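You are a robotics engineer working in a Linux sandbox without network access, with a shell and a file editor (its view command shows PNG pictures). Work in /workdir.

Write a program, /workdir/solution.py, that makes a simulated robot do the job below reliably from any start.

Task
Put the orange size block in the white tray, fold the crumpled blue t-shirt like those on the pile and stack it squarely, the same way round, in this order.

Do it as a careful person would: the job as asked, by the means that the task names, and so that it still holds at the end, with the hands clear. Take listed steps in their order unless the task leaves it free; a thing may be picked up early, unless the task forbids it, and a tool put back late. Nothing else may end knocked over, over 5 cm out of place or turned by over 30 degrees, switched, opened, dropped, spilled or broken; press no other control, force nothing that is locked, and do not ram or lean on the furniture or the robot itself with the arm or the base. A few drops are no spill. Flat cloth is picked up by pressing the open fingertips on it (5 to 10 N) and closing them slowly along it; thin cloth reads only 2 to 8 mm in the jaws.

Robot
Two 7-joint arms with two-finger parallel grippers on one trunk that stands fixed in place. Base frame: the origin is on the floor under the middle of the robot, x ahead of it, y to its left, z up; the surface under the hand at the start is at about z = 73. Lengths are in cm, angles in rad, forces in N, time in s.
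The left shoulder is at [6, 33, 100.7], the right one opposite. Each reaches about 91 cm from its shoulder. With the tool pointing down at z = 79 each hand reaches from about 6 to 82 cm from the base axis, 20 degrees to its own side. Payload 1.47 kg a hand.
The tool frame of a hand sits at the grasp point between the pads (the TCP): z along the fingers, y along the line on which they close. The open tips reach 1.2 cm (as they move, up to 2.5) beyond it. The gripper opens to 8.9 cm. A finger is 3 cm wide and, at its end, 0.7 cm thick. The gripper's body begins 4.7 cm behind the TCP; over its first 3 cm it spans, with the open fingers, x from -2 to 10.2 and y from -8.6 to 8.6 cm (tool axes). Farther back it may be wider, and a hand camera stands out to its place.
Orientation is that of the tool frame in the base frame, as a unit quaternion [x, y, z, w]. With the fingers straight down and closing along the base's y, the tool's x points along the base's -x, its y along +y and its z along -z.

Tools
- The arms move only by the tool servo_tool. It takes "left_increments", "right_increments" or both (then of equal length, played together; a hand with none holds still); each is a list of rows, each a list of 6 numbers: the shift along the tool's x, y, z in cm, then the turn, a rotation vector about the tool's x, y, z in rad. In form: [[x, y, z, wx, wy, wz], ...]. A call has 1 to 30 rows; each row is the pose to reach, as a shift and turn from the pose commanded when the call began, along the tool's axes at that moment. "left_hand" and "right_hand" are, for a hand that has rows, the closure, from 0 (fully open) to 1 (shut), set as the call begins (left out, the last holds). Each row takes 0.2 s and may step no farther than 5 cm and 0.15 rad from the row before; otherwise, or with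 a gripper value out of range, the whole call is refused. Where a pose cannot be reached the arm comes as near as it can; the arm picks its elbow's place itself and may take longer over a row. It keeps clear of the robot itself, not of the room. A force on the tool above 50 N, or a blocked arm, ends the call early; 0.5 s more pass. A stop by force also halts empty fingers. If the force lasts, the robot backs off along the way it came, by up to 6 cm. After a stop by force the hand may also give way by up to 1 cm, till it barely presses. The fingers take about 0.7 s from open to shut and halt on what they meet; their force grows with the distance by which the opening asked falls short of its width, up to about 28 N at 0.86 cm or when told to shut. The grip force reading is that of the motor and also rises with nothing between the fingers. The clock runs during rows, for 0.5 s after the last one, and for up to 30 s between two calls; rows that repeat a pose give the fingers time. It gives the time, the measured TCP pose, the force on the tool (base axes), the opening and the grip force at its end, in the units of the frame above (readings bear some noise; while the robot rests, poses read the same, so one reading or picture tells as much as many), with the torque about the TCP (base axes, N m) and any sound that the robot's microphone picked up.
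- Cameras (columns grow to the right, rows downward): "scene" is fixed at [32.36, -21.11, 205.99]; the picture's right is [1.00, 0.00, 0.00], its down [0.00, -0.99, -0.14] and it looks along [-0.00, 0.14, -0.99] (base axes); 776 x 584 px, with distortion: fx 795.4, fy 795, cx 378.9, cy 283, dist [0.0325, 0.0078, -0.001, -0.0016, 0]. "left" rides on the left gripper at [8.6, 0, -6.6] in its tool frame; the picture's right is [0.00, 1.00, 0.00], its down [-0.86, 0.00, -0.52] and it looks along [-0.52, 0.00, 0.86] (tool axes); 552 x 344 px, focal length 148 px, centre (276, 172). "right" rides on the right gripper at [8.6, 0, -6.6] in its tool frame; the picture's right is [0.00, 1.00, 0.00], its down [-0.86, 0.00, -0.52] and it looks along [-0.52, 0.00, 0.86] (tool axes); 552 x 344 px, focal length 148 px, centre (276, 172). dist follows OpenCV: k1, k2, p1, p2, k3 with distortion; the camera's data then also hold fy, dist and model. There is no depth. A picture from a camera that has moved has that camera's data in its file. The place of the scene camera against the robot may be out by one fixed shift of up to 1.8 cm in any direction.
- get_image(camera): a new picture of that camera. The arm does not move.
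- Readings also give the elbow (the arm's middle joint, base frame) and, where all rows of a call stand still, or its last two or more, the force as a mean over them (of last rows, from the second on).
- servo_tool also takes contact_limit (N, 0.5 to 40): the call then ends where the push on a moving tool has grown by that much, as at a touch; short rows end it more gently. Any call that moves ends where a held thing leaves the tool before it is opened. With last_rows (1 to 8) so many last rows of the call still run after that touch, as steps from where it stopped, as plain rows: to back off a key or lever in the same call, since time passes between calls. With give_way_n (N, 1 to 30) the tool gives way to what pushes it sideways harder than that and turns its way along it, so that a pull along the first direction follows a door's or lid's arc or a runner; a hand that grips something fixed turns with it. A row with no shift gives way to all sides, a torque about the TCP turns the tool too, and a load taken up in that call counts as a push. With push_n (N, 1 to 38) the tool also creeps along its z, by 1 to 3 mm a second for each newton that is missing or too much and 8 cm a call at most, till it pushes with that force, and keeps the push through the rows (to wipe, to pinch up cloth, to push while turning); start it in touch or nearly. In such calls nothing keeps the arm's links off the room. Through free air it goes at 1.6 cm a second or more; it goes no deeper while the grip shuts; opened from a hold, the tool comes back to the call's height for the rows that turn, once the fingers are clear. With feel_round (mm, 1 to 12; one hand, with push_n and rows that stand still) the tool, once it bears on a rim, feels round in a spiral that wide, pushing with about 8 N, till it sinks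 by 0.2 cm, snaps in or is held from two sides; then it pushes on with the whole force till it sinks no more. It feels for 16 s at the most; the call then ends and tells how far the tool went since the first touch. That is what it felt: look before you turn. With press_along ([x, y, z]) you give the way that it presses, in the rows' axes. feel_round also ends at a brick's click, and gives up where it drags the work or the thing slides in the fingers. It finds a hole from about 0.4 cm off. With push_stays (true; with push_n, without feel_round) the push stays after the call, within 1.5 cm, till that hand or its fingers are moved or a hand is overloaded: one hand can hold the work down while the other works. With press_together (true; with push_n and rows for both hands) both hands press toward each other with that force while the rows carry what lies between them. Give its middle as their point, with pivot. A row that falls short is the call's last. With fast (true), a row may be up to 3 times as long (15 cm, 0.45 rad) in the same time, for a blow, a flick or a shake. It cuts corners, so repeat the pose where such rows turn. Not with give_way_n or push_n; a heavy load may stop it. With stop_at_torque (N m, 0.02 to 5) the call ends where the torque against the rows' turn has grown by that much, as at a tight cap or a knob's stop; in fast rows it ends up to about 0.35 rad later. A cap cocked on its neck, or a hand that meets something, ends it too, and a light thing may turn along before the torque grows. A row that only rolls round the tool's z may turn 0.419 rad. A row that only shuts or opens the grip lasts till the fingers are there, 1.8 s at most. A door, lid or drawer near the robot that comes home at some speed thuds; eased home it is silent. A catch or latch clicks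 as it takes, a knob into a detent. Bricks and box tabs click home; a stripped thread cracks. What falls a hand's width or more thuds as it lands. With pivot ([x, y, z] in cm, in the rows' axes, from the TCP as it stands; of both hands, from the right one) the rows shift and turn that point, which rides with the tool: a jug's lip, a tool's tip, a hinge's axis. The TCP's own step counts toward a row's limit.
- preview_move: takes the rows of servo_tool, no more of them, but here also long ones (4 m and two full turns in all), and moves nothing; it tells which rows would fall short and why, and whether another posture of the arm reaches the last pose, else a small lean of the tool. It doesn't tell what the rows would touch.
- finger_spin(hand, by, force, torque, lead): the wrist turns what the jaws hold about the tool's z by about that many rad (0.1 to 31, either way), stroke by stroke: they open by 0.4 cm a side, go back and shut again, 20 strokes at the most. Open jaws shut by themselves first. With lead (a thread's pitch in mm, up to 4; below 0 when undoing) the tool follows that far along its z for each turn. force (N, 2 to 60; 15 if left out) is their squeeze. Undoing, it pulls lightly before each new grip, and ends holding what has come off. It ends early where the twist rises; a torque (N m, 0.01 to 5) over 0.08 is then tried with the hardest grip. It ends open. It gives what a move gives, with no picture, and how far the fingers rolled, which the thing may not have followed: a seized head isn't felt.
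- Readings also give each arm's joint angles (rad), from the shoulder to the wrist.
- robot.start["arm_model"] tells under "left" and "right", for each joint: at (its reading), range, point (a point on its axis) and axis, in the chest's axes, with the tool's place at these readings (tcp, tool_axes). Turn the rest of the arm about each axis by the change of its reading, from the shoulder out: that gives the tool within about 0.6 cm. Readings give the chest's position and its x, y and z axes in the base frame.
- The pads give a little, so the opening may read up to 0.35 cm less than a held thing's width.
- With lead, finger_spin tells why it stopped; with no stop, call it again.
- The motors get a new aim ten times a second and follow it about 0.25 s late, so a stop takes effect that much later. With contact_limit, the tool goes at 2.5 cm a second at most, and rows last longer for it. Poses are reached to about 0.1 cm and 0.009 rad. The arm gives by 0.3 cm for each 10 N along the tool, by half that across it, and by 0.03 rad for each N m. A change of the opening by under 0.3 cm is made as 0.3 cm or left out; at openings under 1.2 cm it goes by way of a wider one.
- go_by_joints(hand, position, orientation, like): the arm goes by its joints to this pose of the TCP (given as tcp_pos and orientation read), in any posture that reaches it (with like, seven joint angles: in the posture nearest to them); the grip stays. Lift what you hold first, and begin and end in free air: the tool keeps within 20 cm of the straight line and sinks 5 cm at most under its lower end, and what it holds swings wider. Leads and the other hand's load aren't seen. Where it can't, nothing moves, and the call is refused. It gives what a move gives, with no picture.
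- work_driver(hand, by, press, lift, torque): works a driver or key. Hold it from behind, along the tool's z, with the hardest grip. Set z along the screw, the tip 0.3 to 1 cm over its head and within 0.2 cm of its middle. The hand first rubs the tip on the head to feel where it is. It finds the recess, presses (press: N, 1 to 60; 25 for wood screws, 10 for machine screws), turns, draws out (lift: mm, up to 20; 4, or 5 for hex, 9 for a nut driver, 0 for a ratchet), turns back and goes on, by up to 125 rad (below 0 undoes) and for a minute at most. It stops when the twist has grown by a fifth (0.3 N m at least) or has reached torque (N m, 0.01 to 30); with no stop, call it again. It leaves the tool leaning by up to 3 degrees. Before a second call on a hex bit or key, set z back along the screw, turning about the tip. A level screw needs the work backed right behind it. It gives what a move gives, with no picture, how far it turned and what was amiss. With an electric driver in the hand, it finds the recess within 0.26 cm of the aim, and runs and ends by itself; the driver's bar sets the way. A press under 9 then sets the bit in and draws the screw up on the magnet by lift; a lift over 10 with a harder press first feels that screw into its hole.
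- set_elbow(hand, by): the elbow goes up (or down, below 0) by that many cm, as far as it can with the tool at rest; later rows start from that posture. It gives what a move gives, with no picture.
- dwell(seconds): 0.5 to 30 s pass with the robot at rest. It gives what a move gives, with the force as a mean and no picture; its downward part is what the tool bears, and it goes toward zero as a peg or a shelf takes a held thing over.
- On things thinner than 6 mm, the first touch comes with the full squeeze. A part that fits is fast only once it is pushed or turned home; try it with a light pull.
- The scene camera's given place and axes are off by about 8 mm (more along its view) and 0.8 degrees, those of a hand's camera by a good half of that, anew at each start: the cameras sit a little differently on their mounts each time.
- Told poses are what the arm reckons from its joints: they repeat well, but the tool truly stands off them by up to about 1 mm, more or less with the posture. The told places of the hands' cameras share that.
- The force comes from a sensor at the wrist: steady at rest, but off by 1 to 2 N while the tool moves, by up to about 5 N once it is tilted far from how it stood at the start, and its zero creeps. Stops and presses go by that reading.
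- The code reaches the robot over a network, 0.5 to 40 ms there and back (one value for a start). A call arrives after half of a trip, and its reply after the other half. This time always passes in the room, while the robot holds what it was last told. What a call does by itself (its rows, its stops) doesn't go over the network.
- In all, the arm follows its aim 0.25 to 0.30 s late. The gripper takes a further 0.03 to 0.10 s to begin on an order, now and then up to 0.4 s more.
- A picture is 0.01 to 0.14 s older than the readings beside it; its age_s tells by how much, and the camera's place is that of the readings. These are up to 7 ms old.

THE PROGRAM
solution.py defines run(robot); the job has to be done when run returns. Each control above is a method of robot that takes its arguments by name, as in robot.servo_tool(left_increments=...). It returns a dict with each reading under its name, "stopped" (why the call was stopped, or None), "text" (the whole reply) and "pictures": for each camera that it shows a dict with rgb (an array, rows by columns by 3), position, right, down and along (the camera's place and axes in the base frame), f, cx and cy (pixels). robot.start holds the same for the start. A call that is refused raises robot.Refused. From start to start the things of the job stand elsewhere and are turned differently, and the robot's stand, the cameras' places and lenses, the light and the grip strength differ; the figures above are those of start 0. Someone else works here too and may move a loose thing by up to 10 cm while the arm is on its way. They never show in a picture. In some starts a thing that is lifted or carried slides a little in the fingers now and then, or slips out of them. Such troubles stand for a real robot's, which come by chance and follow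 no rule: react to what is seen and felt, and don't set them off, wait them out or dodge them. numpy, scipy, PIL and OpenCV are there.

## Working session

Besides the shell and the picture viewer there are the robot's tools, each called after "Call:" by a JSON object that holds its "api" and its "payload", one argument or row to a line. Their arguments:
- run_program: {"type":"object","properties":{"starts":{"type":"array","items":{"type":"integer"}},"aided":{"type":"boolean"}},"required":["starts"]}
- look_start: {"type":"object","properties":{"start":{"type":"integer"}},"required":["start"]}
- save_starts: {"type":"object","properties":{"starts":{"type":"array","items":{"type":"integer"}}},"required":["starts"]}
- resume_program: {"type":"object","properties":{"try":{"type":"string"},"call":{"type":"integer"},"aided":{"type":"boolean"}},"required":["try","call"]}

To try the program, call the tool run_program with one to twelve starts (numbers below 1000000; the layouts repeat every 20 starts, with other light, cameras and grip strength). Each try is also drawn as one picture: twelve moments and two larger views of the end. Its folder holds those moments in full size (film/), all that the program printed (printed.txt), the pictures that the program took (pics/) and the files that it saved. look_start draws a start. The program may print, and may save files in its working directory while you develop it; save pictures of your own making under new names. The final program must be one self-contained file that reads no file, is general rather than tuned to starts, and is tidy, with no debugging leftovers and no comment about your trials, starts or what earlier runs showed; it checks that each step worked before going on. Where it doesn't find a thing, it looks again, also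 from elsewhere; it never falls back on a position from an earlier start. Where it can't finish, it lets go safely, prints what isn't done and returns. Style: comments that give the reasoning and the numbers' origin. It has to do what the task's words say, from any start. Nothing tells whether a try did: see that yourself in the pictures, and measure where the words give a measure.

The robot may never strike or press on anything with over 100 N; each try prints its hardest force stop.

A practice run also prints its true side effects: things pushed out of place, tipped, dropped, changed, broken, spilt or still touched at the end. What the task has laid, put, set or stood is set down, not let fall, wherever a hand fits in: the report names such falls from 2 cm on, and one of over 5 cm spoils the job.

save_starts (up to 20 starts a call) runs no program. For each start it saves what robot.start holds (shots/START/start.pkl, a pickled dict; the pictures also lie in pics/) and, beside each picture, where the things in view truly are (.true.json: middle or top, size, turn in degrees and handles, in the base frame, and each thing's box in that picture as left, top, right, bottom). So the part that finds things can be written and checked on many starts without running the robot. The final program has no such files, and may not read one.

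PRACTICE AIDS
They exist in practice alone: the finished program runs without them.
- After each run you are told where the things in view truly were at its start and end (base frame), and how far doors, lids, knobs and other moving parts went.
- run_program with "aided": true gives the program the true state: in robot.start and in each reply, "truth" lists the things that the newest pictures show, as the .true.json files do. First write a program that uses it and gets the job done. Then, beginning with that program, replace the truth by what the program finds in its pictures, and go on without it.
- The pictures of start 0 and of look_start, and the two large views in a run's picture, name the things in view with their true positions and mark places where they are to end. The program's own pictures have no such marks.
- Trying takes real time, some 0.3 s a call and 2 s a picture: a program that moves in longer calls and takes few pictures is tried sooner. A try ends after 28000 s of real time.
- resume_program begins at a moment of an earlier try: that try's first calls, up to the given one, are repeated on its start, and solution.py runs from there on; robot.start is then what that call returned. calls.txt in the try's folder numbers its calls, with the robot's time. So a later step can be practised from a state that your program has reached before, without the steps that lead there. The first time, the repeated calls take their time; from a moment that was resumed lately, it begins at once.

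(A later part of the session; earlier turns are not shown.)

View /workdir/dev/a.png

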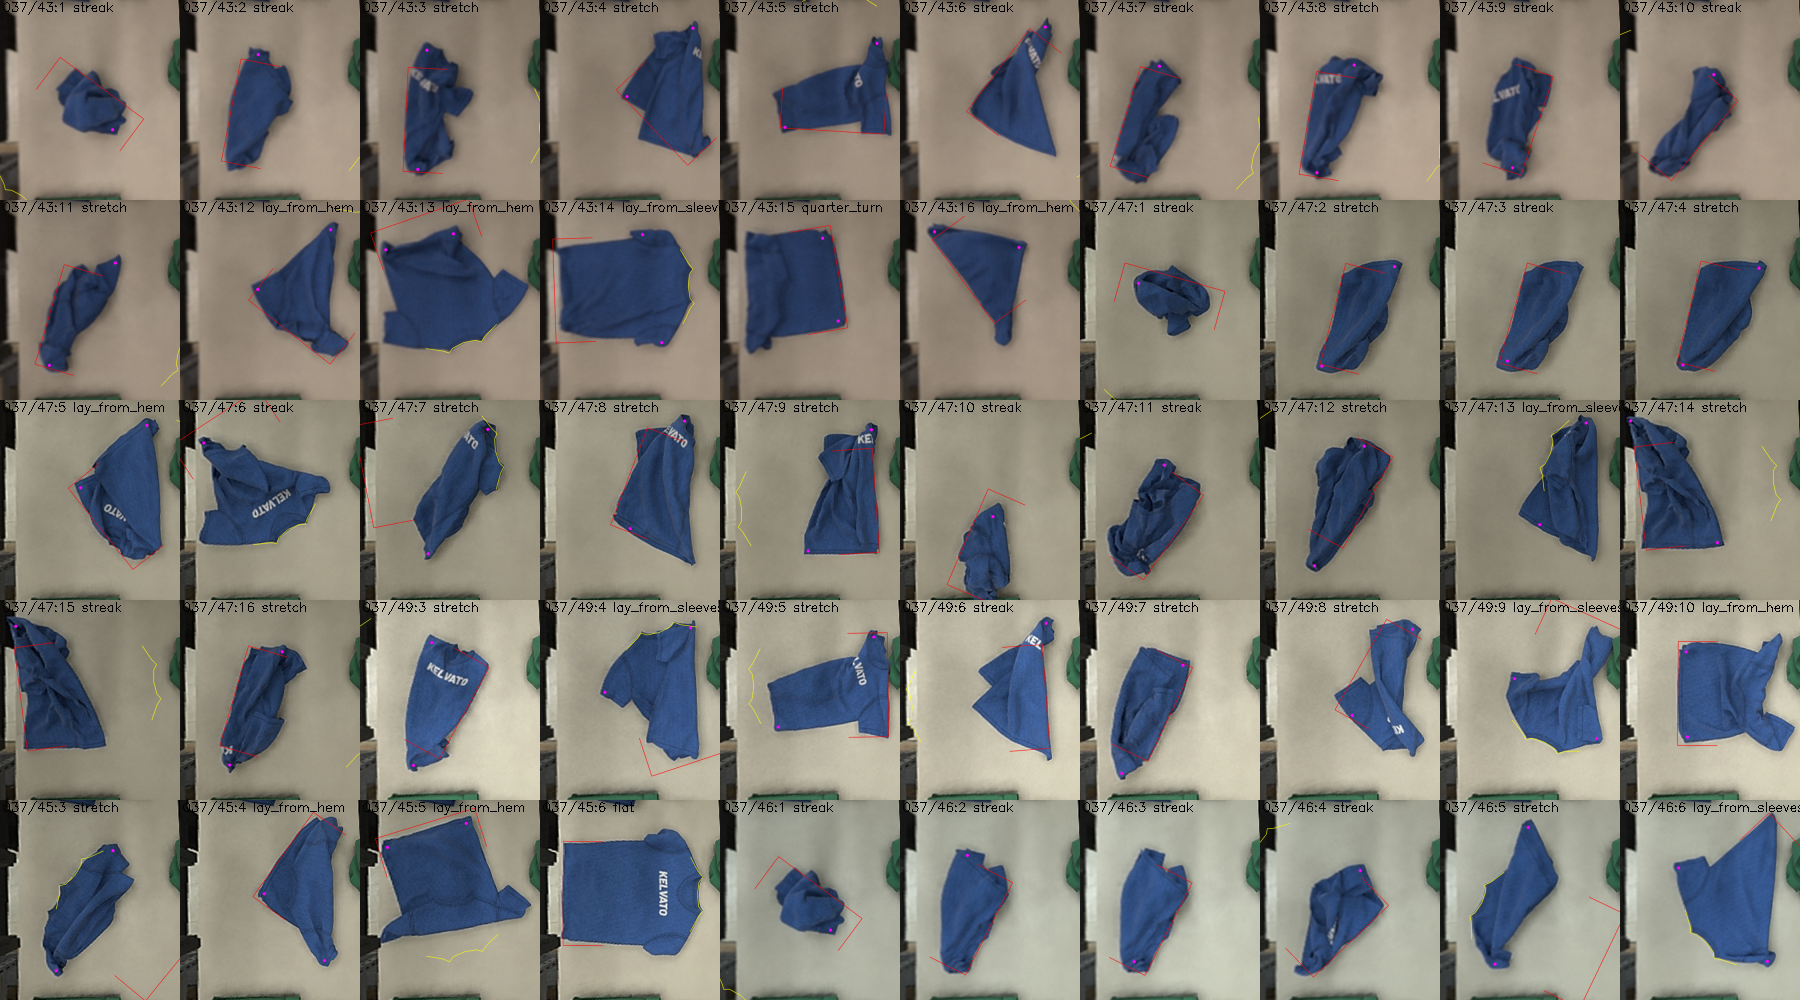

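```bash
cd /workdir/dev; wc -l main.py; sed -n 1,420p main.py
```

```text
934 main.py
"""Put the size block in the tray, then fold the crumpled t-shirt and stack it on the pile.

The shirt is shaken out by hanging it from points of its outline and laying it down again, until
it lies flat, face up, with its collar away from the robot like those on the pile. Each side is
folded under by lifting the crease until the side hangs down, and laying it back. The strip is then
lifted by its middle and laid on the pile, which folds the hem's half under in the same way.
Lengths are in cm, angles in degrees.
"""
from contextlib import suppress
from itertools import takewhile

import cv2
import numpy as np
from scipy.ndimage import gaussian_filter1d, map_coordinates
from scipy.optimize import least_squares
from scipy.spatial.transform import Rotation

TABLE = 73.0
SHOULDER = {'left': np.array([6., 33., 100.7]), 'right': np.array([6., -33., 100.7])}
MIRROR = {'left': 1, 'right': -1}  # the right arm's joints count the other way round
TIP = 2.5            # nearly shut fingertips stand this far beyond the TCP
OPENING = 8.9
MIDDLE = -30.        # y of the middle of the bare table, between the two piles
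NEAR, FAR = 25., 71.  # x of the table's near edge and of the end of its bare part
LEFT = 21.           # y of the table's left edge
RIGHT = -58.         # y beyond which a hand on the table would touch the other pile
PATIENCE = 400.      # s after which no new handling of the shirt is begun

# The shirt's pattern, measured flat: (way from the neck points towards the hem, way sideways).
LENGTH, HALF_WIDTH = 43.5, 16.25
NECKLINE = [(1.3, 7), (0, 5.4), (1.1, 3.8), (1.6, 0), (1.1, -3.8), (0, -5.4), (1.3, -7)]
SHOULDERS = [(3.7, 11.7), *NECKLINE, (3.7, -11.7)]
SIDE = [(LENGTH, 16), (18, 16), (19, 18.5), (10.5, 23)]
WHOLE = [*SIDE, *SHOULDERS, *[(along, -across) for along, across in SIDE[::-1]], SIDE[0]]
HEM = [(31, -HALF_WIDTH), (LENGTH, -HALF_WIDTH), (LENGTH, HALF_WIDTH), (31, HALF_WIDTH)]
# A shirt of the pile, in the same coordinates.
FOLDED_LENGTH, FOLDED_HALF_WIDTH, FOLDED_HEIGHT = 22.9, 9.45, 2.1
PILE_TOP = TABLE + 2 * FOLDED_HEIGHT
FOLDED = [(FOLDED_LENGTH, -FOLDED_HALF_WIDTH), (FOLDED_LENGTH, FOLDED_HALF_WIDTH),
          (2.5, FOLDED_HALF_WIDTH), *NECKLINE, (2.5, -FOLDED_HALF_WIDTH), (FOLDED_LENGTH - 1, -FOLDED_HALF_WIDTH)]
BLOCK_SIZE, BLOCK_HEIGHT = (7., 3.5), 2.8
TRAY_SIZE, TRAY_HEIGHT = (20., 10.), 2.2


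class Setback(Exception):
    """A step did not work; the caller looks again and goes on from what it sees."""


def unit(angle):
    return np.array([np.cos(np.radians(angle)), np.sin(np.radians(angle))])


def heading(vector):
    return np.degrees(np.arctan2(vector[1], vector[0]))


def wrap(angle, period=360.):
    return (angle + period / 2) % period - period / 2


def norm(vector):
    return np.linalg.norm(vector, axis=-1)


def aside(attempt):
    """How far to move a camera for another look."""
    return 5 * unit(120 * attempt) * (attempt > 0)


# ---------------------------------------------------------------------------------------- arms
# A hand's stance is [x, y, z of the fingertips, facing, lean x, lean y]. Facing is the heading of
# the camera's side, so the fingers close across it; lean (rad) is where the fingers point.

def bearing(hand, point):
    return heading(np.asarray(point[:2]) - SHOULDER[hand][:2])


def tool_axes(facing, lean):
    turn = Rotation.from_rotvec([lean[1], -lean[0], 0]) * Rotation.from_euler('z', facing, degrees=True)
    return turn.as_matrix() @ np.diag([1., -1., -1.])


def stance(hand, tip, facing, tilt=0., level=False):
    """The stance whose fingers tilt towards the camera's side as asked, and lean further only as far as
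    reach demands; level keeps both fingertips equally high."""
    way = bearing(hand, tip)
    if level:
        way = facing if np.cos(np.radians(facing - way)) > 0 else facing + 180
    for angle in np.radians(np.arange(0, 82, 2)):
        lean = angle * unit(way) + np.radians(tilt) * unit(facing)
        along = tool_axes(facing, lean)[:, 2]
        # The wrist joint lies 24.7 behind the TCP and 7.6 off its axis; 62 leaves the elbow bent.
        gap = SHOULDER[hand] - (np.asarray(tip) - (TIP + 24.7) * along)
        if np.hypot(gap @ along, norm(np.cross(gap, along)) - 7.6) < 62:
            break
    # The lowest corner of the gripper's body must stay above the table.
    if tip[2] + (tool_axes(facing, lean) @ [10.2, 0, -4.7 - TIP])[2] < TABLE + 1.5:
        raise Setback(f'the {hand} hand cannot reach there')
    # A leaning finger meets the table with its edge, which lies lower than its middle.
    return np.array([*tip[:2], tip[2] + 1.2 * np.sin(norm(lean)), facing, *lean])


class Hands:
    REST = {'left': (38., 28., 101.), 'right': (52., MIDDLE - 1, 110.5)}
    POSTURE = {'left': [.5, -.6, -.3, 2.3, -.1, 1.3, .1], 'right': [0, 0, .1, 1.6, 0, 1.6, 0]}

    def __init__(self, robot):
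        self.robot, self.now = robot, robot.start
        self.setbacks = (Setback, robot.Refused)

    def pose(self, hand):
        return np.array(self.now[hand + '_tcp_pos']), Rotation.from_quat(self.now[hand + '_orientation']).as_matrix()

    def stance(self, hand):
        tcp, axes = self.pose(hand)
        along = axes[:, 2]
        lean = unit(heading(along)) * np.arccos(min(1, -along[2]))
        facing = -heading(tool_axes(0, lean).T @ axes[:, 0])
        # The last joint tells which way round the wrist is wound.
        wound = bearing(hand, tcp) + MIRROR[hand] * np.degrees(self.now[hand + '_joint angles'][6])
        return np.array([*(tcp + TIP * along), wound + wrap(facing - wound), *lean])

    def gap(self, hand):
        return self.now[hand + '_finger_gap']

    def raised(self, hand, by):
        return self.stance(hand) + [0, 0, by, 0, 0, 0]

    def move(self, paths, step=4.5, gap=None, **options):
        """Take the hands together through their lists of stances; gap sets the jaws at the outset."""
        rows = {hand: [self.stance(hand)] for hand in paths}
        for goals in zip(*paths.values()):
            ways = [goal - rows[hand][-1] for hand, goal in zip(paths, goals)]
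            turns = [np.hypot(np.radians(way[3]), norm(way[4:])) for way in ways]
            count = int(np.ceil(max(*(norm(way[:3]) / step for way in ways), max(turns) / .135, 1e-6)))
            for hand, goal in zip(paths, goals):
                rows[hand] += list(np.linspace(rows[hand][-1], goal, count + 1)[1:])
        for first in range(1, len(rows[hand]), 30):
            order = dict(options)
            for hand in paths:
                tcp, axes = self.pose(hand)
                order[hand + '_increments'] = increments = []
                for row in rows[hand][first:first + 30]:
                    goal = tool_axes(row[3], row[4:])
                    shift = axes.T @ (row[:3] - TIP * goal[:, 2] - tcp)
                    increments.append([*shift.tolist(), *Rotation.from_matrix(axes.T @ goal).as_rotvec().tolist()])
                if gap is not None:
                    order[hand + '_hand'] = 1 - gap / OPENING
            self.now = self.robot.servo_tool(**order)
            if 'contact_limit' in options:
                continue
            if self.now['stopped']:
                raise Setback(self.now['stopped'])
            for hand in paths:
                if norm(self.stance(hand)[:3] - rows[hand][first:first + 30][-1][:3]) > 2.5:
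                    raise Setback(f'the {hand} arm fell short')

    def jaws(self, hands, gap, rows=1, **options):
        for hand in hands:
            options.update({hand + '_increments': [[0.] * 6] * rows, hand + '_hand': 1 - gap / OPENING})
        self.now = self.robot.servo_tool(**options)

    def resting(self, hand):
        return stance(hand, self.REST[hand], bearing(hand, self.REST[hand]))

    def unwind(self, hand):
        """Go to rest by the joints, elbow up and wrist in the middle of its range."""
        rest = self.resting(hand)
        axes = tool_axes(rest[3], rest[4:])
        self.now = self.robot.go_by_joints(
            hand=hand, position=(rest[:3] - TIP * axes[:, 2]).tolist(),
            orientation=Rotation.from_matrix(axes).as_quat().tolist(),
            like=self.POSTURE[hand])

    def withdraw(self):
        """Both hands to rest, straight up at first; the right camera then overlooks the table."""
        paths = {}
        for hand in SHOULDER:
            here, rest = self.stance(hand), self.resting(hand)
            if norm(here[:3] - rest[:3]) > 2 or abs(here[3] - rest[3]) > 5:
                paths[hand] = [self.raised(hand, np.clip(TABLE + 12 - here[2], 0, 9)), rest]
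        if paths:
            self.move(paths)
        # Left to itself an elbow drifts inwards from move to move, until the arms are in each other's way.
        for hand in paths:
            if abs(self.now[hand + '_joint angles'][2]) > .85:
                self.unwind(hand)

    def put_down(self):
        """Bring shut hands down to the bare table. They keep their distance, and rise to leave the pile."""
        poses = {hand: self.stance(hand) for hand in SHOULDER if self.gap(hand) < 1.5}
        shift = -14 - max(pose[1] for pose in poses.values())
        way = [(0, 36), (shift, 36), (shift, 4)] if shift < -8 else [(0, 4)]
        self.move({hand: [stance(hand, [x, y + sideways, TABLE + height], facing, min(0, np.degrees(unit(facing) @ lean)))
                          for sideways, height in way] for hand, (x, y, _, facing, *lean) in poses.items()})

    def let_go(self):
        """Put down any cloth that is still held, open, and come to rest in a known posture."""
        with suppress(*self.setbacks):
            if any(.05 < self.gap(hand) < 1.5 and self.stance(hand)[2] > TABLE + 4 for hand in SHOULDER):
                self.put_down()
        self.jaws(SHOULDER, 4.)
        with suppress(*self.setbacks):
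            self.withdraw()
        for hand in SHOULDER:
            with suppress(*self.setbacks):
                self.unwind(hand)

    def look(self, hand):
        return self.robot.get_image(camera=hand)['pictures'][hand]

    def pinch(self, spots, gap=3.5, surface=TABLE, thickness=.7):
        """Pinch up cloth at spots, {hand: (xy, facing, tilt)}: press with 7 N and shut while pressing."""
        over = {hand: stance(hand, [*xy, surface + thickness], *turn, level=True) for hand, (xy, *turn) in spots.items()}
        self.move({hand: [goal + [0, 0, 9, 0, 0, 0], goal] for hand, goal in over.items()}, gap=gap)
        self.gather(spots, gap, 7)

    def gather(self, hands, gap, push):
        # The tool goes no deeper while the jaws shut, so the push has to be there beforehand.
        for _ in range(4):
            self.jaws(hands, gap, rows=3, push_n=push)
            if all(-self.pose(hand)[1][:, 2] @ self.now[hand + '_force'] > push - 2 for hand in hands):
                break
        self.jaws(hands, 0, rows=2, push_n=push)
        self.check_hold(hands)

    def check_hold(self, hands):
        # Empty jaws read 0, a single layer reads 0.1 or more.
        for hand in hands:
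            if self.gap(hand) < .05:
                raise Setback(f'the {hand} hand holds no cloth')

    def carry(self, paths, step=4.):
        self.move(paths, step, gap=0)
        self.check_hold(paths)


# -------------------------------------------------------------------------------------- seeing

class TopView:
    """A hand camera's picture, redrawn as a map of the level z, in colours relative to the table's."""
    CELL = .25
    X, Y = np.meshgrid(np.arange(10, 95, CELL), np.arange(-75, 35, CELL))

    def __init__(self, picture, z):
        ray = np.stack([self.X, self.Y, np.full_like(self.X, z)], -1) - picture['position']
        depth = np.maximum(ray @ np.array(picture['along']), .1)
        column = picture['cx'] + picture['f'] * (ray @ np.array(picture['right'])) / depth - .5
        row = picture['cy'] + picture['f'] * (ray @ np.array(picture['down'])) / depth - .5
        self.rgb = cv2.remap(picture['rgb'], column.astype(np.float32), row.astype(np.float32), cv2.INTER_CUBIC)
        colour = cv2.GaussianBlur(self.rgb.astype(np.float32), (0, 0), .7) + 5
        # Most of what is bright and pale in front of the robot is the table.
        pale = (colour.min(-1) > 70) & (colour.max(-1) < 1.5 * colour.min(-1))
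        pale &= (self.X > NEAR) & (self.X < 85) & (self.Y < LEFT)
        if pale.sum() < 200:
            raise Setback('the table is not in view')
        self.red, self.green, self.blue = np.moveaxis(colour / np.median(colour[pale], 0), -1, 0)
        # Log of blue over red: 0 on the table, 0.1 on the tray, 0.95 on the shirts, -1.5 on the block.
        self.tint = np.log(self.blue / self.red)
        self.cloth = (self.tint > .33) & (self.blue > 1.18 * self.green) & (self.blue > .2)

    @classmethod
    def place(cls, cells):
        return np.asarray(cells) * cls.CELL + [cls.X[0, 0], cls.Y[0, 0]]

    @classmethod
    def cell(cls, points):
        return (np.asarray(points) - [cls.X[0, 0], cls.Y[0, 0]]) / cls.CELL

    @classmethod
    def within(cls, frame, along, across):
        """Mask of the cells that lie in the given ranges of a frame's coordinates."""
        u, v = np.moveaxis(frame.local(np.stack([cls.X, cls.Y], -1)), -1, 0)
        return (u > along[0]) & (u < along[1]) & (v > across[0]) & (v < across[1])

    def find_print(self, frame):
        """The middle of the white print in the frame's coordinates, or None if it does not show. It lies on
        the chest, 9 to 16 from the neck, and covers some 25 square cm."""
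        chest = self.within(frame, (8, 17), (-6.5, 6.5))
        white = chest & (self.red > 1.8 * np.percentile(self.red[chest], 40))
        if white.sum() * self.CELL ** 2 < 6:
            return None
        return frame.local([self.X[white].mean(), self.Y[white].mean()])


class Frame:
    """Where a pattern lies on the table, and how far (rms) the outline strays from it."""

    def __init__(self, origin, angle, misfit=0.):
        self.origin, self.angle, self.misfit = np.asarray(origin, float), wrap(angle), misfit
        self.axes = np.array([unit(angle), unit(angle + 90)])

    def world(self, points):
        return self.origin + np.asarray(points) @ self.axes

    def local(self, points):
        return (np.asarray(points) - self.origin) @ self.axes.T


def resample(points, step):
    points = np.asarray(points, float)
    way = np.r_[0, np.cumsum(norm(np.diff(points, axis=0)))]
    return np.stack([np.interp(np.arange(0, way[-1], step), way, axis) for axis in points.T], -1)


class Patch:
    """The largest patch of a mask, with its outline in anticlockwise steps of 0.5 cm."""
    STEP = .5

    def __init__(self, mask, name, least_area):
        mask = cv2.morphologyEx(mask.astype(np.uint8), cv2.MORPH_OPEN, np.ones((2, 2), np.uint8), anchor=(0, 0))
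        contours = cv2.findContours(mask, cv2.RETR_EXTERNAL, cv2.CHAIN_APPROX_NONE)[0]
        contour = max(contours, key=cv2.contourArea, default=np.zeros((1, 1, 2), np.int32))
        self.area = cv2.contourArea(contour) * TopView.CELL ** 2
        if self.area < least_area:
            raise Setback(f'the {name} is not in view')
        if cv2.contourArea(contour, oriented=True) < 0:
            contour = contour[::-1]
        filled = cv2.drawContours(np.zeros_like(mask), [contour], -1, 1, -1)
        self.points = TopView.place(np.argwhere(filled)[:, ::-1])
        self.middle = self.points.mean(0)
        line = gaussian_filter1d(TopView.place(contour[:, 0]), 1, axis=0, mode='wrap')
        self.outline = resample(np.vstack([line, line[:1]]), self.STEP)
        depth = [cv2.distanceTransform(m, cv2.DIST_L2, cv2.DIST_MASK_PRECISE) for m in (filled, 1 - filled)]
        self.depths = cv2.GaussianBlur(depth[0] - depth[1], (0, 0), .8) * TopView.CELL

    def depth(self, points):
        """How far points lie inside the outline."""
        return map_coordinates(self.depths, TopView.cell(points).T[::-1], order=1, mode='nearest')

    def refine(self, frame, *patterns):
        model = np.vstack([resample(pattern, self.STEP) for pattern in patterns])
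        best = least_squares(lambda p: self.depth(Frame(p[:2], p[2]).world(model)), [*frame.origin, frame.angle],
                             loss='soft_l1', f_scale=.4, x_scale=[1, 1, 5], max_nfev=25)
        return Frame(best.x[:2], best.x[2], np.sqrt(np.mean(best.fun ** 2)))

    def matches(self, pattern, count=4):
        """The frames in which a stretch of the outline follows the pattern, the best first."""
        model = resample(pattern, self.STEP) @ [1, 1j]
        line = self.outline @ [1, 1j]
        starts = np.arange(len(line))
        stretches = line[(starts[:, None] + np.arange(len(model))) % len(line)]
        middles = stretches.mean(1)
        turns = np.exp(1j * np.angle((stretches - middles[:, None]) @ np.conj(model - model.mean())))
        origins = middles - turns * model.mean()
        errors = np.mean(abs(stretches - origins[:, None] - turns[:, None] * model) ** 2, 1)
        dips = starts[(errors <= np.roll(errors, 1)) & (errors < np.roll(errors, -1))]
        frames = [self.refine(Frame([origins[i].real, origins[i].imag], np.angle(turns[i], deg=True)), pattern)
                  for i in dips[np.argsort(errors[dips])][:count]]
        return sorted(frames, key=lambda frame: frame.misfit)

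    def straight_sides(self):
        """The sides of the hull that the outline follows closely from one sharp corner to the next, as
        (first corner, second corner), the clearest first."""
        corners = cv2.approxPolyDP(cv2.convexHull(self.outline.astype(np.float32)), 2.2, True)[:, 0].astype(float)
        ways = np.roll(corners, -1, 0) - corners
        turns = wrap(heading(ways.T) - np.roll(heading(ways.T), 1))
        sides = []
        for corner, way, turn in zip(corners, ways, np.minimum(turns, np.roll(turns, -1))):
            depth = self.depth(resample([corner, corner + way], self.STEP))
            # A cm of waviness weighs as much as 8 degrees of bluntness; an armpit's notch is over 2 deep.
            if depth.min() > -2.1:
                sides.append((turn - 8 * np.ptp(depth), corner, corner + way))
        return [ends for clarity, *ends in sorted(sides, key=lambda side: -side[0]) if clarity > 44]

    def farthest(self, way, near=None, radius=4.):
        """The point of the outline that lies farthest along a direction, if asked only near a point."""
        line = self.outline
        if near is not None:
            distance = norm(line - near)
            line = line[distance < max(radius, distance.min() + 1)]
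        return line[np.argmax(line @ way)]

    def ends(self):
        """The point of the outline farthest from the middle, and the one farthest from that."""
        first = self.outline[np.argmax(norm(self.outline - self.middle))]
        return first, self.outline[np.argmax(norm(self.outline - first))]

    def inside(self, point, radius=3.):
        """The middle of the cloth round a point of the outline: near the edge, and safely on the cloth."""
        return self.points[norm(self.points - point) < radius].mean(0)

    def edge(self, frame, along, side):
        """How far the patch reaches to one side of a frame's axis, at some way along it."""
        local = frame.local(self.points)
        # The band is wider than the print's letters, which leave a notch where they reach the edge.
        band = local[abs(local[:, 0] - along) < 2.25, 1]
        if not len(band):
            raise Setback('the shirt is shorter than it should be')
        return np.percentile(side * band, 99.5) + TopView.CELL / 2


def find_block(view):
    """The orange patch whose size is nearest the block's; glare pales it, so its colour is judged loosely."""
    orange = (view.tint < -.25) & (view.red > .45) & (view.red > 1.15 * view.green)
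    best = (3., None)
    for contour in cv2.findContours(orange.astype(np.uint8), cv2.RETR_EXTERNAL, cv2.CHAIN_APPROX_NONE)[0]:
        middle, size, angle = cv2.minAreaRect(view.place(contour[:, 0]).astype(np.float32))
        error = norm(np.sort(size)[::-1] - BLOCK_SIZE)
        if error < best[0] and middle[0] > NEAR - 3:
            best = (error, Frame(middle, angle if size[0] > size[1] else angle + 90))
    if best[1] is None:
        raise Setback('the orange block is not in view')
    return best[1]


def find_tray(view):
    """The rectangle of the tray's size that covers the most white and has the most table round it."""
    visible = (view.blue > .55) & (abs(view.tint - .05) < .15) & (view.X > NEAR) & (view.Y < LEFT)
    white = np.where(visible, np.clip((view.tint - .05) * 20, -1, 1), 0).astype(np.float32)
    white[(view.blue < .95) & (white > 0)] = 0
    u, v = np.meshgrid(*[np.arange(-56, 57) * view.CELL] * 2)
    best = (0, None)
    for angle in range(0, 180, 4):
        outside = (abs(Frame([0, 0], angle).local(np.stack([u, v], -1))) - np.array(TRAY_SIZE) / 2).max(-1)
        kernel = np.where(outside < 0, 1., -1. * (outside < 1.5)) * view.CELL ** 2
        score = cv2.filter2D(white, -1, kernel.astype(np.float32), borderType=cv2.BORDER_CONSTANT)
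        _, top, _, cell = cv2.minMaxLoc(score)
        if top > best[0]:
            best = (top, Frame(view.place(cell), angle))
```

```bash
cd /workdir/dev; sed -n 420,820p main.py
```

```text
            best = (top, Frame(view.place(cell), angle))
    if best[0] < 60:
        raise Setback('the white tray is not in view')
    return best[1]


# ----------------------------------------------------------------------------------------- job

class Job:
    def __init__(self, robot):
        self.hands = Hands(robot)
        self.pile = None
        self.on_pile = False
        self.laid = None
        self.random = np.random.default_rng(0)

    # ---- the block

    def overlook_pile(self, attempt=0):
        """A picture of the pile and the tray from the left hand, from a new place on each attempt."""
        self.hands.move({'left': [self.hands.raised('left', 4), stance('left', [*([38, 8] + aside(attempt)), 105], -150)]})
        return self.hands.look('left')

    def locate_block(self, picture):
        """The block's frame and the height of what it lies on: the pile if cloth surrounds it."""
        view = TopView(picture, PILE_TOP + BLOCK_HEIGHT)
        block = find_block(view)
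        if view.cloth[view.within(block, (-5, 5), (-3.5, 3.5))].mean() > .15:
            return block, PILE_TOP
        return find_block(TopView(picture, TABLE + BLOCK_HEIGHT)), TABLE

    def block_in_tray(self, picture):
        tray = find_tray(TopView(picture, TABLE + TRAY_HEIGHT))
        along, across = abs(tray.local(self.locate_block(picture)[0].origin))
        return along < 6.5 and across < 3

    def move_block(self, picture):
        hands = self.hands
        block, surface = self.locate_block(picture)
        tray = find_tray(TopView(picture, TABLE + TRAY_HEIGHT))
        # Things get moved while the arm travels, so hover and look until the block lies where expected.
        for _ in range(5):
            facing = -90 + wrap(block.angle + 90, 180)
            hands.move({'left': [stance('left', [*block.origin, surface + 9], facing)]}, gap=6.5)
            aim = block
            block, surface = self.locate_block(hands.look('left'))
            if norm(block.origin - aim.origin) < 1.2 and abs(wrap(block.angle - aim.angle, 180)) < 8:
                break
        else:
            raise Setback('the block does not lie still')
        # At this opening the tips end 0.5 short of where they are when shut, so they just clear the surface.
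        hands.move({'left': [stance('left', [*block.origin, surface + height], facing) for height in (4, .6)]}, 2.5)
        hands.jaws(['left'], 0)
        if not 2.8 < hands.gap('left') < 4.2:
            raise Setback('the block is not between the jaws')
        # Carry it just clear of the pile and the rim, in case it slips.
        height = max(surface, TABLE + TRAY_HEIGHT) + 1.4
        hands.move({'left': [hands.raised('left', height - surface - .6)]}, 2)
        for _ in range(4):
            facing = -90 + wrap(tray.angle + 90, 180)
            hands.move({'left': [stance('left', [*tray.origin, height], facing)]}, 3.5)
            aim, tray = tray, find_tray(TopView(hands.look('left'), TABLE + TRAY_HEIGHT))
            note('tray', aim.origin, tray.origin, tray.angle)
            if (abs(aim.local(tray.origin)) < (4, 1.5)).all():
                break
        else:
            raise Setback('the tray does not stand still')
        if hands.gap('left') < 2.8:
            raise Setback('the block slipped out')
        hands.move({'left': [stance('left', [*aim.origin, TABLE + 2.2], facing)]}, 1.5)
        hands.move({'left': [hands.raised('left', -2.2)]}, .3, contact_limit=3)
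        hands.jaws(['left'], 5.2)
        hands.move({'left': [hands.raised('left', 8)]}, 3)

    def put_block_in_tray(self):
        picture = self.hands.look('left')
        for attempt in range(6):
            try:
                if self.block_in_tray(picture):
                    return True
                self.move_block(picture)
                picture = self.overlook_pile()
            except self.hands.setbacks as setback:
                note('SETBACK', setback)
                with suppress(*self.hands.setbacks):
                    self.put_block_down()
                    picture = self.overlook_pile(attempt + 1)
        return False

    def put_block_down(self):
        hands = self.hands
        if hands.stance('left')[2] < TABLE + 10:
            if hands.now['left_finger_force'] > 5 and hands.gap('left') > 2:
                hands.move({'left': [hands.raised('left', -7)]}, .4, contact_limit=3)
            hands.jaws(['left'], 6.5)
            hands.move({'left': [hands.raised('left', 6)]})

    # ---- looking at the shirts

    def view_pile(self, z, attempt=0):
        """The pile from above, seen by the camera that also sees the shirt, so that its errors cancel."""
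        spot = np.array([36., 4.]) if self.pile is None else self.pile.world([12, 0]) - [4, 0]
        self.hands.withdraw()
        self.hands.move({'right': [stance('right', [*(spot + aside(attempt)), 107], 0)]})
        view = TopView(self.hands.look('right'), z)
        return view, Patch(view.cloth & (view.Y > spot[1] - 22), 'pile', 300)

    def locate_pile(self):
        for attempt in range(4):
            try:
                view, patch = self.view_pile(PILE_TOP - 1, attempt)
            except Setback:
                continue
            frames = [frame for frame in patch.matches(FOLDED) if abs(frame.angle) > 135 and frame.misfit < 1.2]
            if frames:
                self.pile = frames[0]
                note('pile', self.pile.origin, self.pile.angle, self.pile.misfit, TopView(self.hands.look('right'), PILE_TOP).find_print(self.pile), view=view, lines=[self.pile.world(FOLDED)])
                return
        raise Setback('the pile is not in view')

    def beside_pile(self):
        """The y at which the bare table begins: the lower shirt sticks out up to 2.5 under the upper one."""
        return self.pile.world([FOLDED_LENGTH / 2, 0])[1] - FOLDED_HALF_WIDTH - 2.5

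    def survey(self):
        """A map of the table from the right hand's resting place, or from nearby, and the shirt in it."""
        self.hands.withdraw()
        for attempt in range(4):
            if attempt:
                self.hands.move({'right': [self.hands.resting('right') + [*aside(attempt), 0, 0, 0, 0]]})
            try:
                view = TopView(self.hands.look('right'), TABLE + .4)
                pile = (view.X < self.pile.origin[0] + 2) & (view.Y > self.beside_pile())
                return view, Patch(view.cloth & ~pile & (view.Y > RIGHT), 'shirt', 60)
            except Setback:
                continue
        raise Setback('the shirt is not in view')

    # ---- spreading the shirt

    def streak(self, spot, facing, surface=TABLE):
        """Hang the shirt from one point and draw it out across the table: the far end is then a corner."""
        own = bearing('right', spot)
        facing = own + wrap(facing - own, 180)
        self.hands.pinch({'right': (spot, facing)}, 4, surface, 1.2)
        # No two points of the shirt lie more than 49 apart.
        start, end = np.array([58., -10.5]), np.array([38.5, -51.5])
        path = [self.hands.raised('right', 12), stance('right', [*(spot + start) / 2, TABLE + 45], 20),
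                stance('right', [*start, TABLE + 51], 20), stance('right', [*start, TABLE + 48], 20),
                stance('right', [*(start + end) / 2, TABLE + 25], 20), stance('right', [*end, TABLE + 2.5], 20)]
        self.hands.carry({'right': path}, 4.5)
        self.hands.jaws(['right'], 4)

    @staticmethod
    def reaches(left, right):
        """Whether the left hand reaches its point and the arms stay 11 apart, seen from above."""
        arm = np.linspace(SHOULDER['right'][:2], right, 30)
        other = np.linspace(SHOULDER['left'][:2], left, 30)
        return norm(left - SHOULDER['left'][:2]) < 82 and norm(arm[:, None] - other).min() > 11

    def share(self, points):
        """Two points in the order in which the left and the right hand can take them, if they can."""
        pairs = sorted([points, points[::-1]], key=lambda pair: -pair[0][1])
        return next((pair for pair in pairs if self.reaches(*pair)), None)

    def hold(self, left, right, drop, to_turn=False):
        """Pinch two points and hang the shirt from them. Returns a function that gives both stances for
        the middle of the hands, their height and the heading from the left hand to the right one."""
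        span, turn = norm(right - left), -90 + wrap(heading(right - left) + 90)
        # The jaws close across the line between the hands. The left camera faces the right hand, which lets
        # that arm lean far; the right one faces it too unless that would wind up the wrist or is too tight.
        back = 180 if span > 26 and turn < -50 and not to_turn or turn < -130 else 0
        # Far out, the left hand has to face nearly the way it leans, or else nearly the opposite way.
        own, reach = bearing('left', left), norm(left - SHOULDER['left'][:2])
        opposite = span > 25 and turn < (-150 if reach < 72 else -177)
        skew = np.clip(turn, own - 17, own + 17) - turn if reach > 64 and not opposite else 0
        self.hands.pinch({'left': (left, turn + skew), 'right': (right, turn + back)})

        def both(middle, height, turn, skew=0.):
            half = unit(turn) * span / 2
            return (stance('left', [*(middle - half), TABLE + height], turn + skew),
                    stance('right', [*(middle + half), TABLE + height], turn + back))

        start, goal = (left + right) / 2, np.array([44., MIDDLE + 3])
        self.follow([both(start, 10, turn, skew)] +
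                    [both(start + f * (goal - start), 10 + f * (drop - 5), turn - f * (90 + turn), (1 - f) * skew)
                     for f in (.33, .67, 1)])
        return both

    def follow(self, pairs, step=4.):
        self.hands.carry({'left': [pair[0] for pair in pairs], 'right': [pair[1] for pair in pairs]}, step)

    def lay(self, left, right, drop, start, way):
        """Hang the shirt from two points and lay it from x = start, away from the robot (way 1) or towards
        it (-1). The hands sink as fast as they go on, so the cloth is neither dragged nor doubled."""
        both = self.hold(left, right, drop)
        heights = [drop + 4, drop + 1, *np.linspace(drop - 1, 2.5, 5), 1.2]
        ways = [0, 0, *np.linspace(2.5, drop - .5, 5), drop + 1.5]
        self.follow([both(np.array([start + way * x, MIDDLE]), height, -90) for x, height in zip(ways, heights)])
        self.hands.jaws(SHOULDER, 4)
        return np.array([start + way * ways[-1], MIDDLE])

    # Each of the next moves notes where the hands let go, headed the way in which the hem is to be expected.

    def stretch(self, left, right, way=1):
        # Between points as far apart as the sleeves' ends the shirt hangs only 32 deep.
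        drop = np.interp(norm(left - right), (32, 43), (LENGTH - 4, 32))
        self.laid = Frame(self.lay(left, right, drop, (NEAR + FAR) / 2 - way * (drop + 1.5) / 2, way), 90 + 90 * way)

    lay_from_sleeves = stretch  # the same move, after which more is known

    def lay_from_hem(self, left, right):
        self.laid = Frame(self.lay(left, right, LENGTH - 2, FAR - .3, -1), 180)

    def quarter_turn(self, left, right):
        """Half of the way of a far hem to the near side. The hands cannot cross, so they put it down on the
        left, nearly along x, where either hand reaches either corner and they can change places."""
        both = self.hold(left, right, LENGTH - 2, to_turn=True)
        # The shoulders are heaped up in the middle first, so that the corners come to lie clear of them.
        way = [(46, -36, 42, -90), (46, -36, 21, -88), (46, -30, 12, -62), (45, -20, 5, -30), (44.5, -13, 1.2, -10)]
        self.follow([both(np.array([x, y]), height, turn) for x, y, height, turn in way])
        self.hands.jaws(SHOULDER, 4)
        self.laid = Frame([44.5, -13], 80)

    @staticmethod
    def find_pose(shirt):
        """The shirt's frame if it can be told: by the neck, whose wave no fold of the cloth follows as closely,
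        or by the whole outline where that fits one way round clearly better than any other."""
        neck = shirt.matches([(2.4, 9), *NECKLINE, (2.4, -9)], 6)[0]
        if neck.misfit < .36:
            return neck
        frames = [shirt.refine(Frame(shirt.middle - LENGTH / 2 * unit(angle), angle), WHOLE) for angle in range(0, 360, 30)]
        costs = [np.minimum(abs(shirt.depth(frame.world(resample(WHOLE, 1)))), 3).mean() for frame in frames]
        best = frames[np.argmin(costs)]
        rivals = [cost for cost, frame in zip(costs, frames) if abs(wrap(frame.angle - best.angle)) > 40]
        return best if min(costs) < min(1.85, min(rivals, default=3) - .12) else None

    def expected_hem(self, shirt):
        beyond = self.laid.local(shirt.outline)[:, 0].max()
        return shirt.refine(Frame(self.laid.world([beyond - LENGTH, 0]), self.laid.angle), HEM)

    def find_hem(self, shirt, pose, last):
        """The shirt's frame as its hem gives it after a stretch, if an edge looks like the hem."""
        hems = []
        # Flat, the shirt covers 1400 square cm. Below the sleeves it is the hem, even with a corner tucked under.
        if shirt.area > 700:
            hem = self.expected_hem(shirt)
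            misfit, turn = (2.3, 20) if last == 'lay_from_sleeves' else (1, 14)
            if hem.misfit < misfit and abs(wrap(hem.angle - self.laid.angle)) < turn:
                hems.append(hem)
            hems += [hem for hem in shirt.matches(HEM) if hem.misfit < .6]
        for first, second in shirt.straight_sides():
            if 21 < norm(second - first) < 34:
                angle = heading(second - first) - 90
                hems.append(Frame((first + second) / 2 - LENGTH * unit(angle), angle))
        # The edge that hung between the hands is straight too, and a hem lies opposite the neck.
        return next((hem for hem in hems if abs(wrap(hem.angle - self.laid.angle)) < 155
                     and not (pose and abs(wrap(hem.angle - pose.angle)) > 20)), None)

    @staticmethod
    def hem_spots(shirt, hem):
        return [shirt.inside(shirt.farthest(hem.axes.T @ (1, side), hem.world([LENGTH, side * HALF_WIDTH])), 3.7)
                for side in (-1, 1)]

    def side_spots(self, shirt):
        """Two corners that lie opposite have been laid down, so a third one sticks out at the side. With
        the farther of the two it makes a side of the shirt, mostly the one from sleeve to sleeve."""
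        aside = self.laid.local(shirt.outline)[:, 0]
        tips = [shirt.farthest(self.laid.axes.T @ (-.7, side)) for side in (1, -1)]
        pairs = [(point, tip) for point in shirt.outline[aside > .8 * aside.max()] for tip in tips]
        return [shirt.inside(point) for point in max(pairs, key=lambda pair: norm(pair[0] - pair[1]))]

    @staticmethod
    def flat_frame(shirt, hem):
        """The shirt's frame if the hem is whole, the neck lies where it belongs and both sleeves are out."""
        neck = shirt.refine(hem, SHOULDERS)
        along, across = hem.local(neck.origin)
        frame = Frame(neck.origin, heading(hem.world([LENGTH, 0]) - neck.origin))
        sideways = frame.local(shirt.outline)[:, 1]
        note('flat?', neck.misfit, hem.misfit, along, across, neck.origin, neck.angle, hem.angle, sideways.max(), sideways.min())
        if neck.misfit < .45 and hem.misfit < .9 and -2 < along < 3.5 and abs(across) < 3 \
                and min(sideways.max(), -sideways.min()) > HALF_WIDTH + 2:
            return frame
        return None

    def by_hem(self, shirt, hem):
        corners = self.hem_spots(shirt, hem)
        if self.reaches(*corners):
            return 'lay_from_hem', *corners
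        return self.reaches(*corners[::-1]) and ('quarter_turn', *corners[::-1])

    def by_sleeves(self, view, shirt, frame):
        """Stretch the shirt in the direction that brings its front up. Only an open back tells by its blankness."""
        spots = []
        # A sleeve's end is the outermost point within 25 of the neck, along the outline.
        for side in (1, -1):
            neck_point = np.argmin(norm(shirt.outline - frame.world([0, 5.4 * side])))
            shoulder = shirt.outline[(neck_point - side * np.arange(12, 50)) % len(shirt.outline)]
            spots.append(shirt.inside(shoulder[np.argmax(side * frame.local(shoulder)[:, 1])]))
        spots = norm(spots[0] - spots[1]) > 22 and self.share(spots)
        if not spots:
            return None
        turns_over = frame.local(spots[0])[1] > frame.local(spots[1])[1]
        face_down = turns_over if view.find_print(frame) is not None else not turns_over and shirt.area > 1100
        return 'lay_from_sleeves', *spots, -1 if face_down else 1

    def next_move(self, view, shirt, done):
        """The name of the move that brings the shirt nearer to lying flat, and its arguments.

        The rim of cloth beyond a pinch stays doubled back if the shirt turns over in the hands. It falls
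        out of a sleeve but stays in a hem, so the shirt is only ever turned over by its sleeves."""
        last, pose, move = done[-1], self.find_pose(shirt), None
        if last == 'lay_from_hem':
            flat = self.flat_frame(shirt, self.expected_hem(shirt))
            if flat and view.find_print(flat) is not None:
                return 'flat', flat
        # Moves that lead nowhere mean that the shirt is twisted, which a streak undoes.
        stretches = len(list(takewhile(lambda name: name in ('stretch', 'lay_from_sleeves'), done[::-1])))
        if done[-2:] == ['setback'] * 2 or stretches > 4 or len(done) > 12 and 'streak' not in done[-12:]:
            return None
        if last == 'quarter_turn':
            move = self.by_hem(shirt, Frame(self.laid.world([2 - LENGTH, 0]), self.laid.angle))
        if stretches:
            hem = self.find_hem(shirt, pose, last)
            move = hem and self.by_hem(shirt, hem)
        if pose and not move and last != 'streak':
            move = self.by_sleeves(view, shirt, pose) or shirt.area > 900 and self.by_hem(shirt, pose)
        if move:
            return move
        if last == 'streak':
            ends = shirt.ends()
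            # Opposite corners lie 43 to 49 apart; if a second streak is no longer, a shorter one has to do.
            if norm(ends[0] - ends[1]) > (36 if done[-2] == 'streak' else 42):
                move = self.share([shirt.inside(end, 3.5) for end in ends])
        elif self.laid and (shirt.area > 640 or stretches < 3):
            move = self.share(self.side_spots(shirt))
        return move and ('stretch', *move)

    def fresh_start(self, shirt, done):
        """Where to take the shirt for a streak. After a streak that is its free end, on the left."""
        ends = shirt.ends()
        tip = max(ends, key=lambda end: end[1]) if done[-1] == 'streak' else ends[0]
        if done[-3:] == ['streak'] * 3 or done[-2:] == ['setback'] * 2:
            tip = shirt.farthest(unit(self.random.uniform(0, 360)))
        # A rounded fold rolls away from under the fingers, so after a miss they go farther in.
        return 'streak', shirt.inside(tip, 7 if done[-1] == 'setback' else 3), heading(tip - shirt.inside(tip, 9))

    def spread(self):
        """Handle the shirt until it lies flat, face up, collar far. Returns its frame."""
        done, self.laid = ['start'], None
        done = _S.pop('done', done); self.laid = _S.pop('laid', None)  # dev
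        while True:
            view, shirt = self.survey()
            name, *arguments = self.next_move(view, shirt, done) or self.fresh_start(shirt, done)
            hem = self.find_pose(shirt) or shirt.matches(HEM)[0]; note('spread', name, *arguments[2:], f'pose {bool(self.find_pose(shirt))} ends {norm(np.subtract(*shirt.ends())):.1f} area {shirt.area:.0f}', view=view, lines=[hem.world(SHOULDERS), hem.world(HEM)], marks=[m for m in arguments if isinstance(m, np.ndarray)])  # dev
            if name == 'flat':
                return arguments[0]
            if self.out_of_time():
                raise Setback('the shirt would not lie flat')
            self.laid = None
            try:
                getattr(self, name)(*arguments)
                done.append(name)
            except self.hands.setbacks as setback:
                note('SETBACK', setback)
                self.hands.let_go()
                done.append('setback')

    # ---- folding

    def track(self, frame, *sides):
        """Look again and follow the shirt by its neck and by those sides that are not folded yet."""
        view, shirt = self.survey()
        seams = [[(24, side * HALF_WIDTH), (40, side * HALF_WIDTH)] for side in sides]
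        found = shirt.refine(frame, NECKLINE, *seams)
        note('track', found.origin, found.angle, found.misfit, view=view, lines=[found.world(NECKLINE)])
        if found.misfit > 1.1 or norm(found.origin - frame.origin) > 5:
            raise Setback('the collar is out of place')
        return shirt, found if sides else Frame(found.origin, frame.angle)

    def tuck(self, shirt, frame, goal, crease, way):
        """Fold one side under: pinch both ends of the crease, lift it till the side hangs down, and lay it
        back. The crease is given sideways at the neck and at the hem; the way as (cm outward of the
        crease's place in the goal frame, height)."""
        side = np.sign(crease[0])
        hem = min(frame.local(shirt.points)[:, 0].max() - 2.4, frame.origin[0] - NEAR - 2.5, 40.5)
        # The jaws close across the crease, so that the pinched pleat is a part of it. The right camera
        # keeps away from the far things, as far as its wrist turns.
        ends, facing = {'left': (hem, crease[1]), 'right': (4.9, crease[0])}, {'left': 0, 'right': 163}
        self.hands.pinch({hand: (frame.world(ends[hand]), facing[hand]) for hand in SHOULDER})
        # Without a sleeve the hem's end needs less room. With that and a lean the left wrist clears the right arm.
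        share = {'left': .8, 'right': 1}
        paths = {hand: [self.hands.raised(hand, 3) + [*(-2 * side * frame.axes[1]), 0, 0, 0, 0]] +
                       [stance(hand, [*goal.world(np.add(ends[hand], (0, side * out * share[hand]))),
                                      TABLE + height * share[hand]], facing[hand]) for out, height in way]
                 for hand in SHOULDER}
        if side < 0:
            for step, lean in zip(paths['left'], (8, 25, 25, 20, 15, 10, 10)):
                step[5] -= np.radians(lean)
        self.hands.carry(paths, 2.5)
        self.hands.jaws(SHOULDER, 3.5)
```

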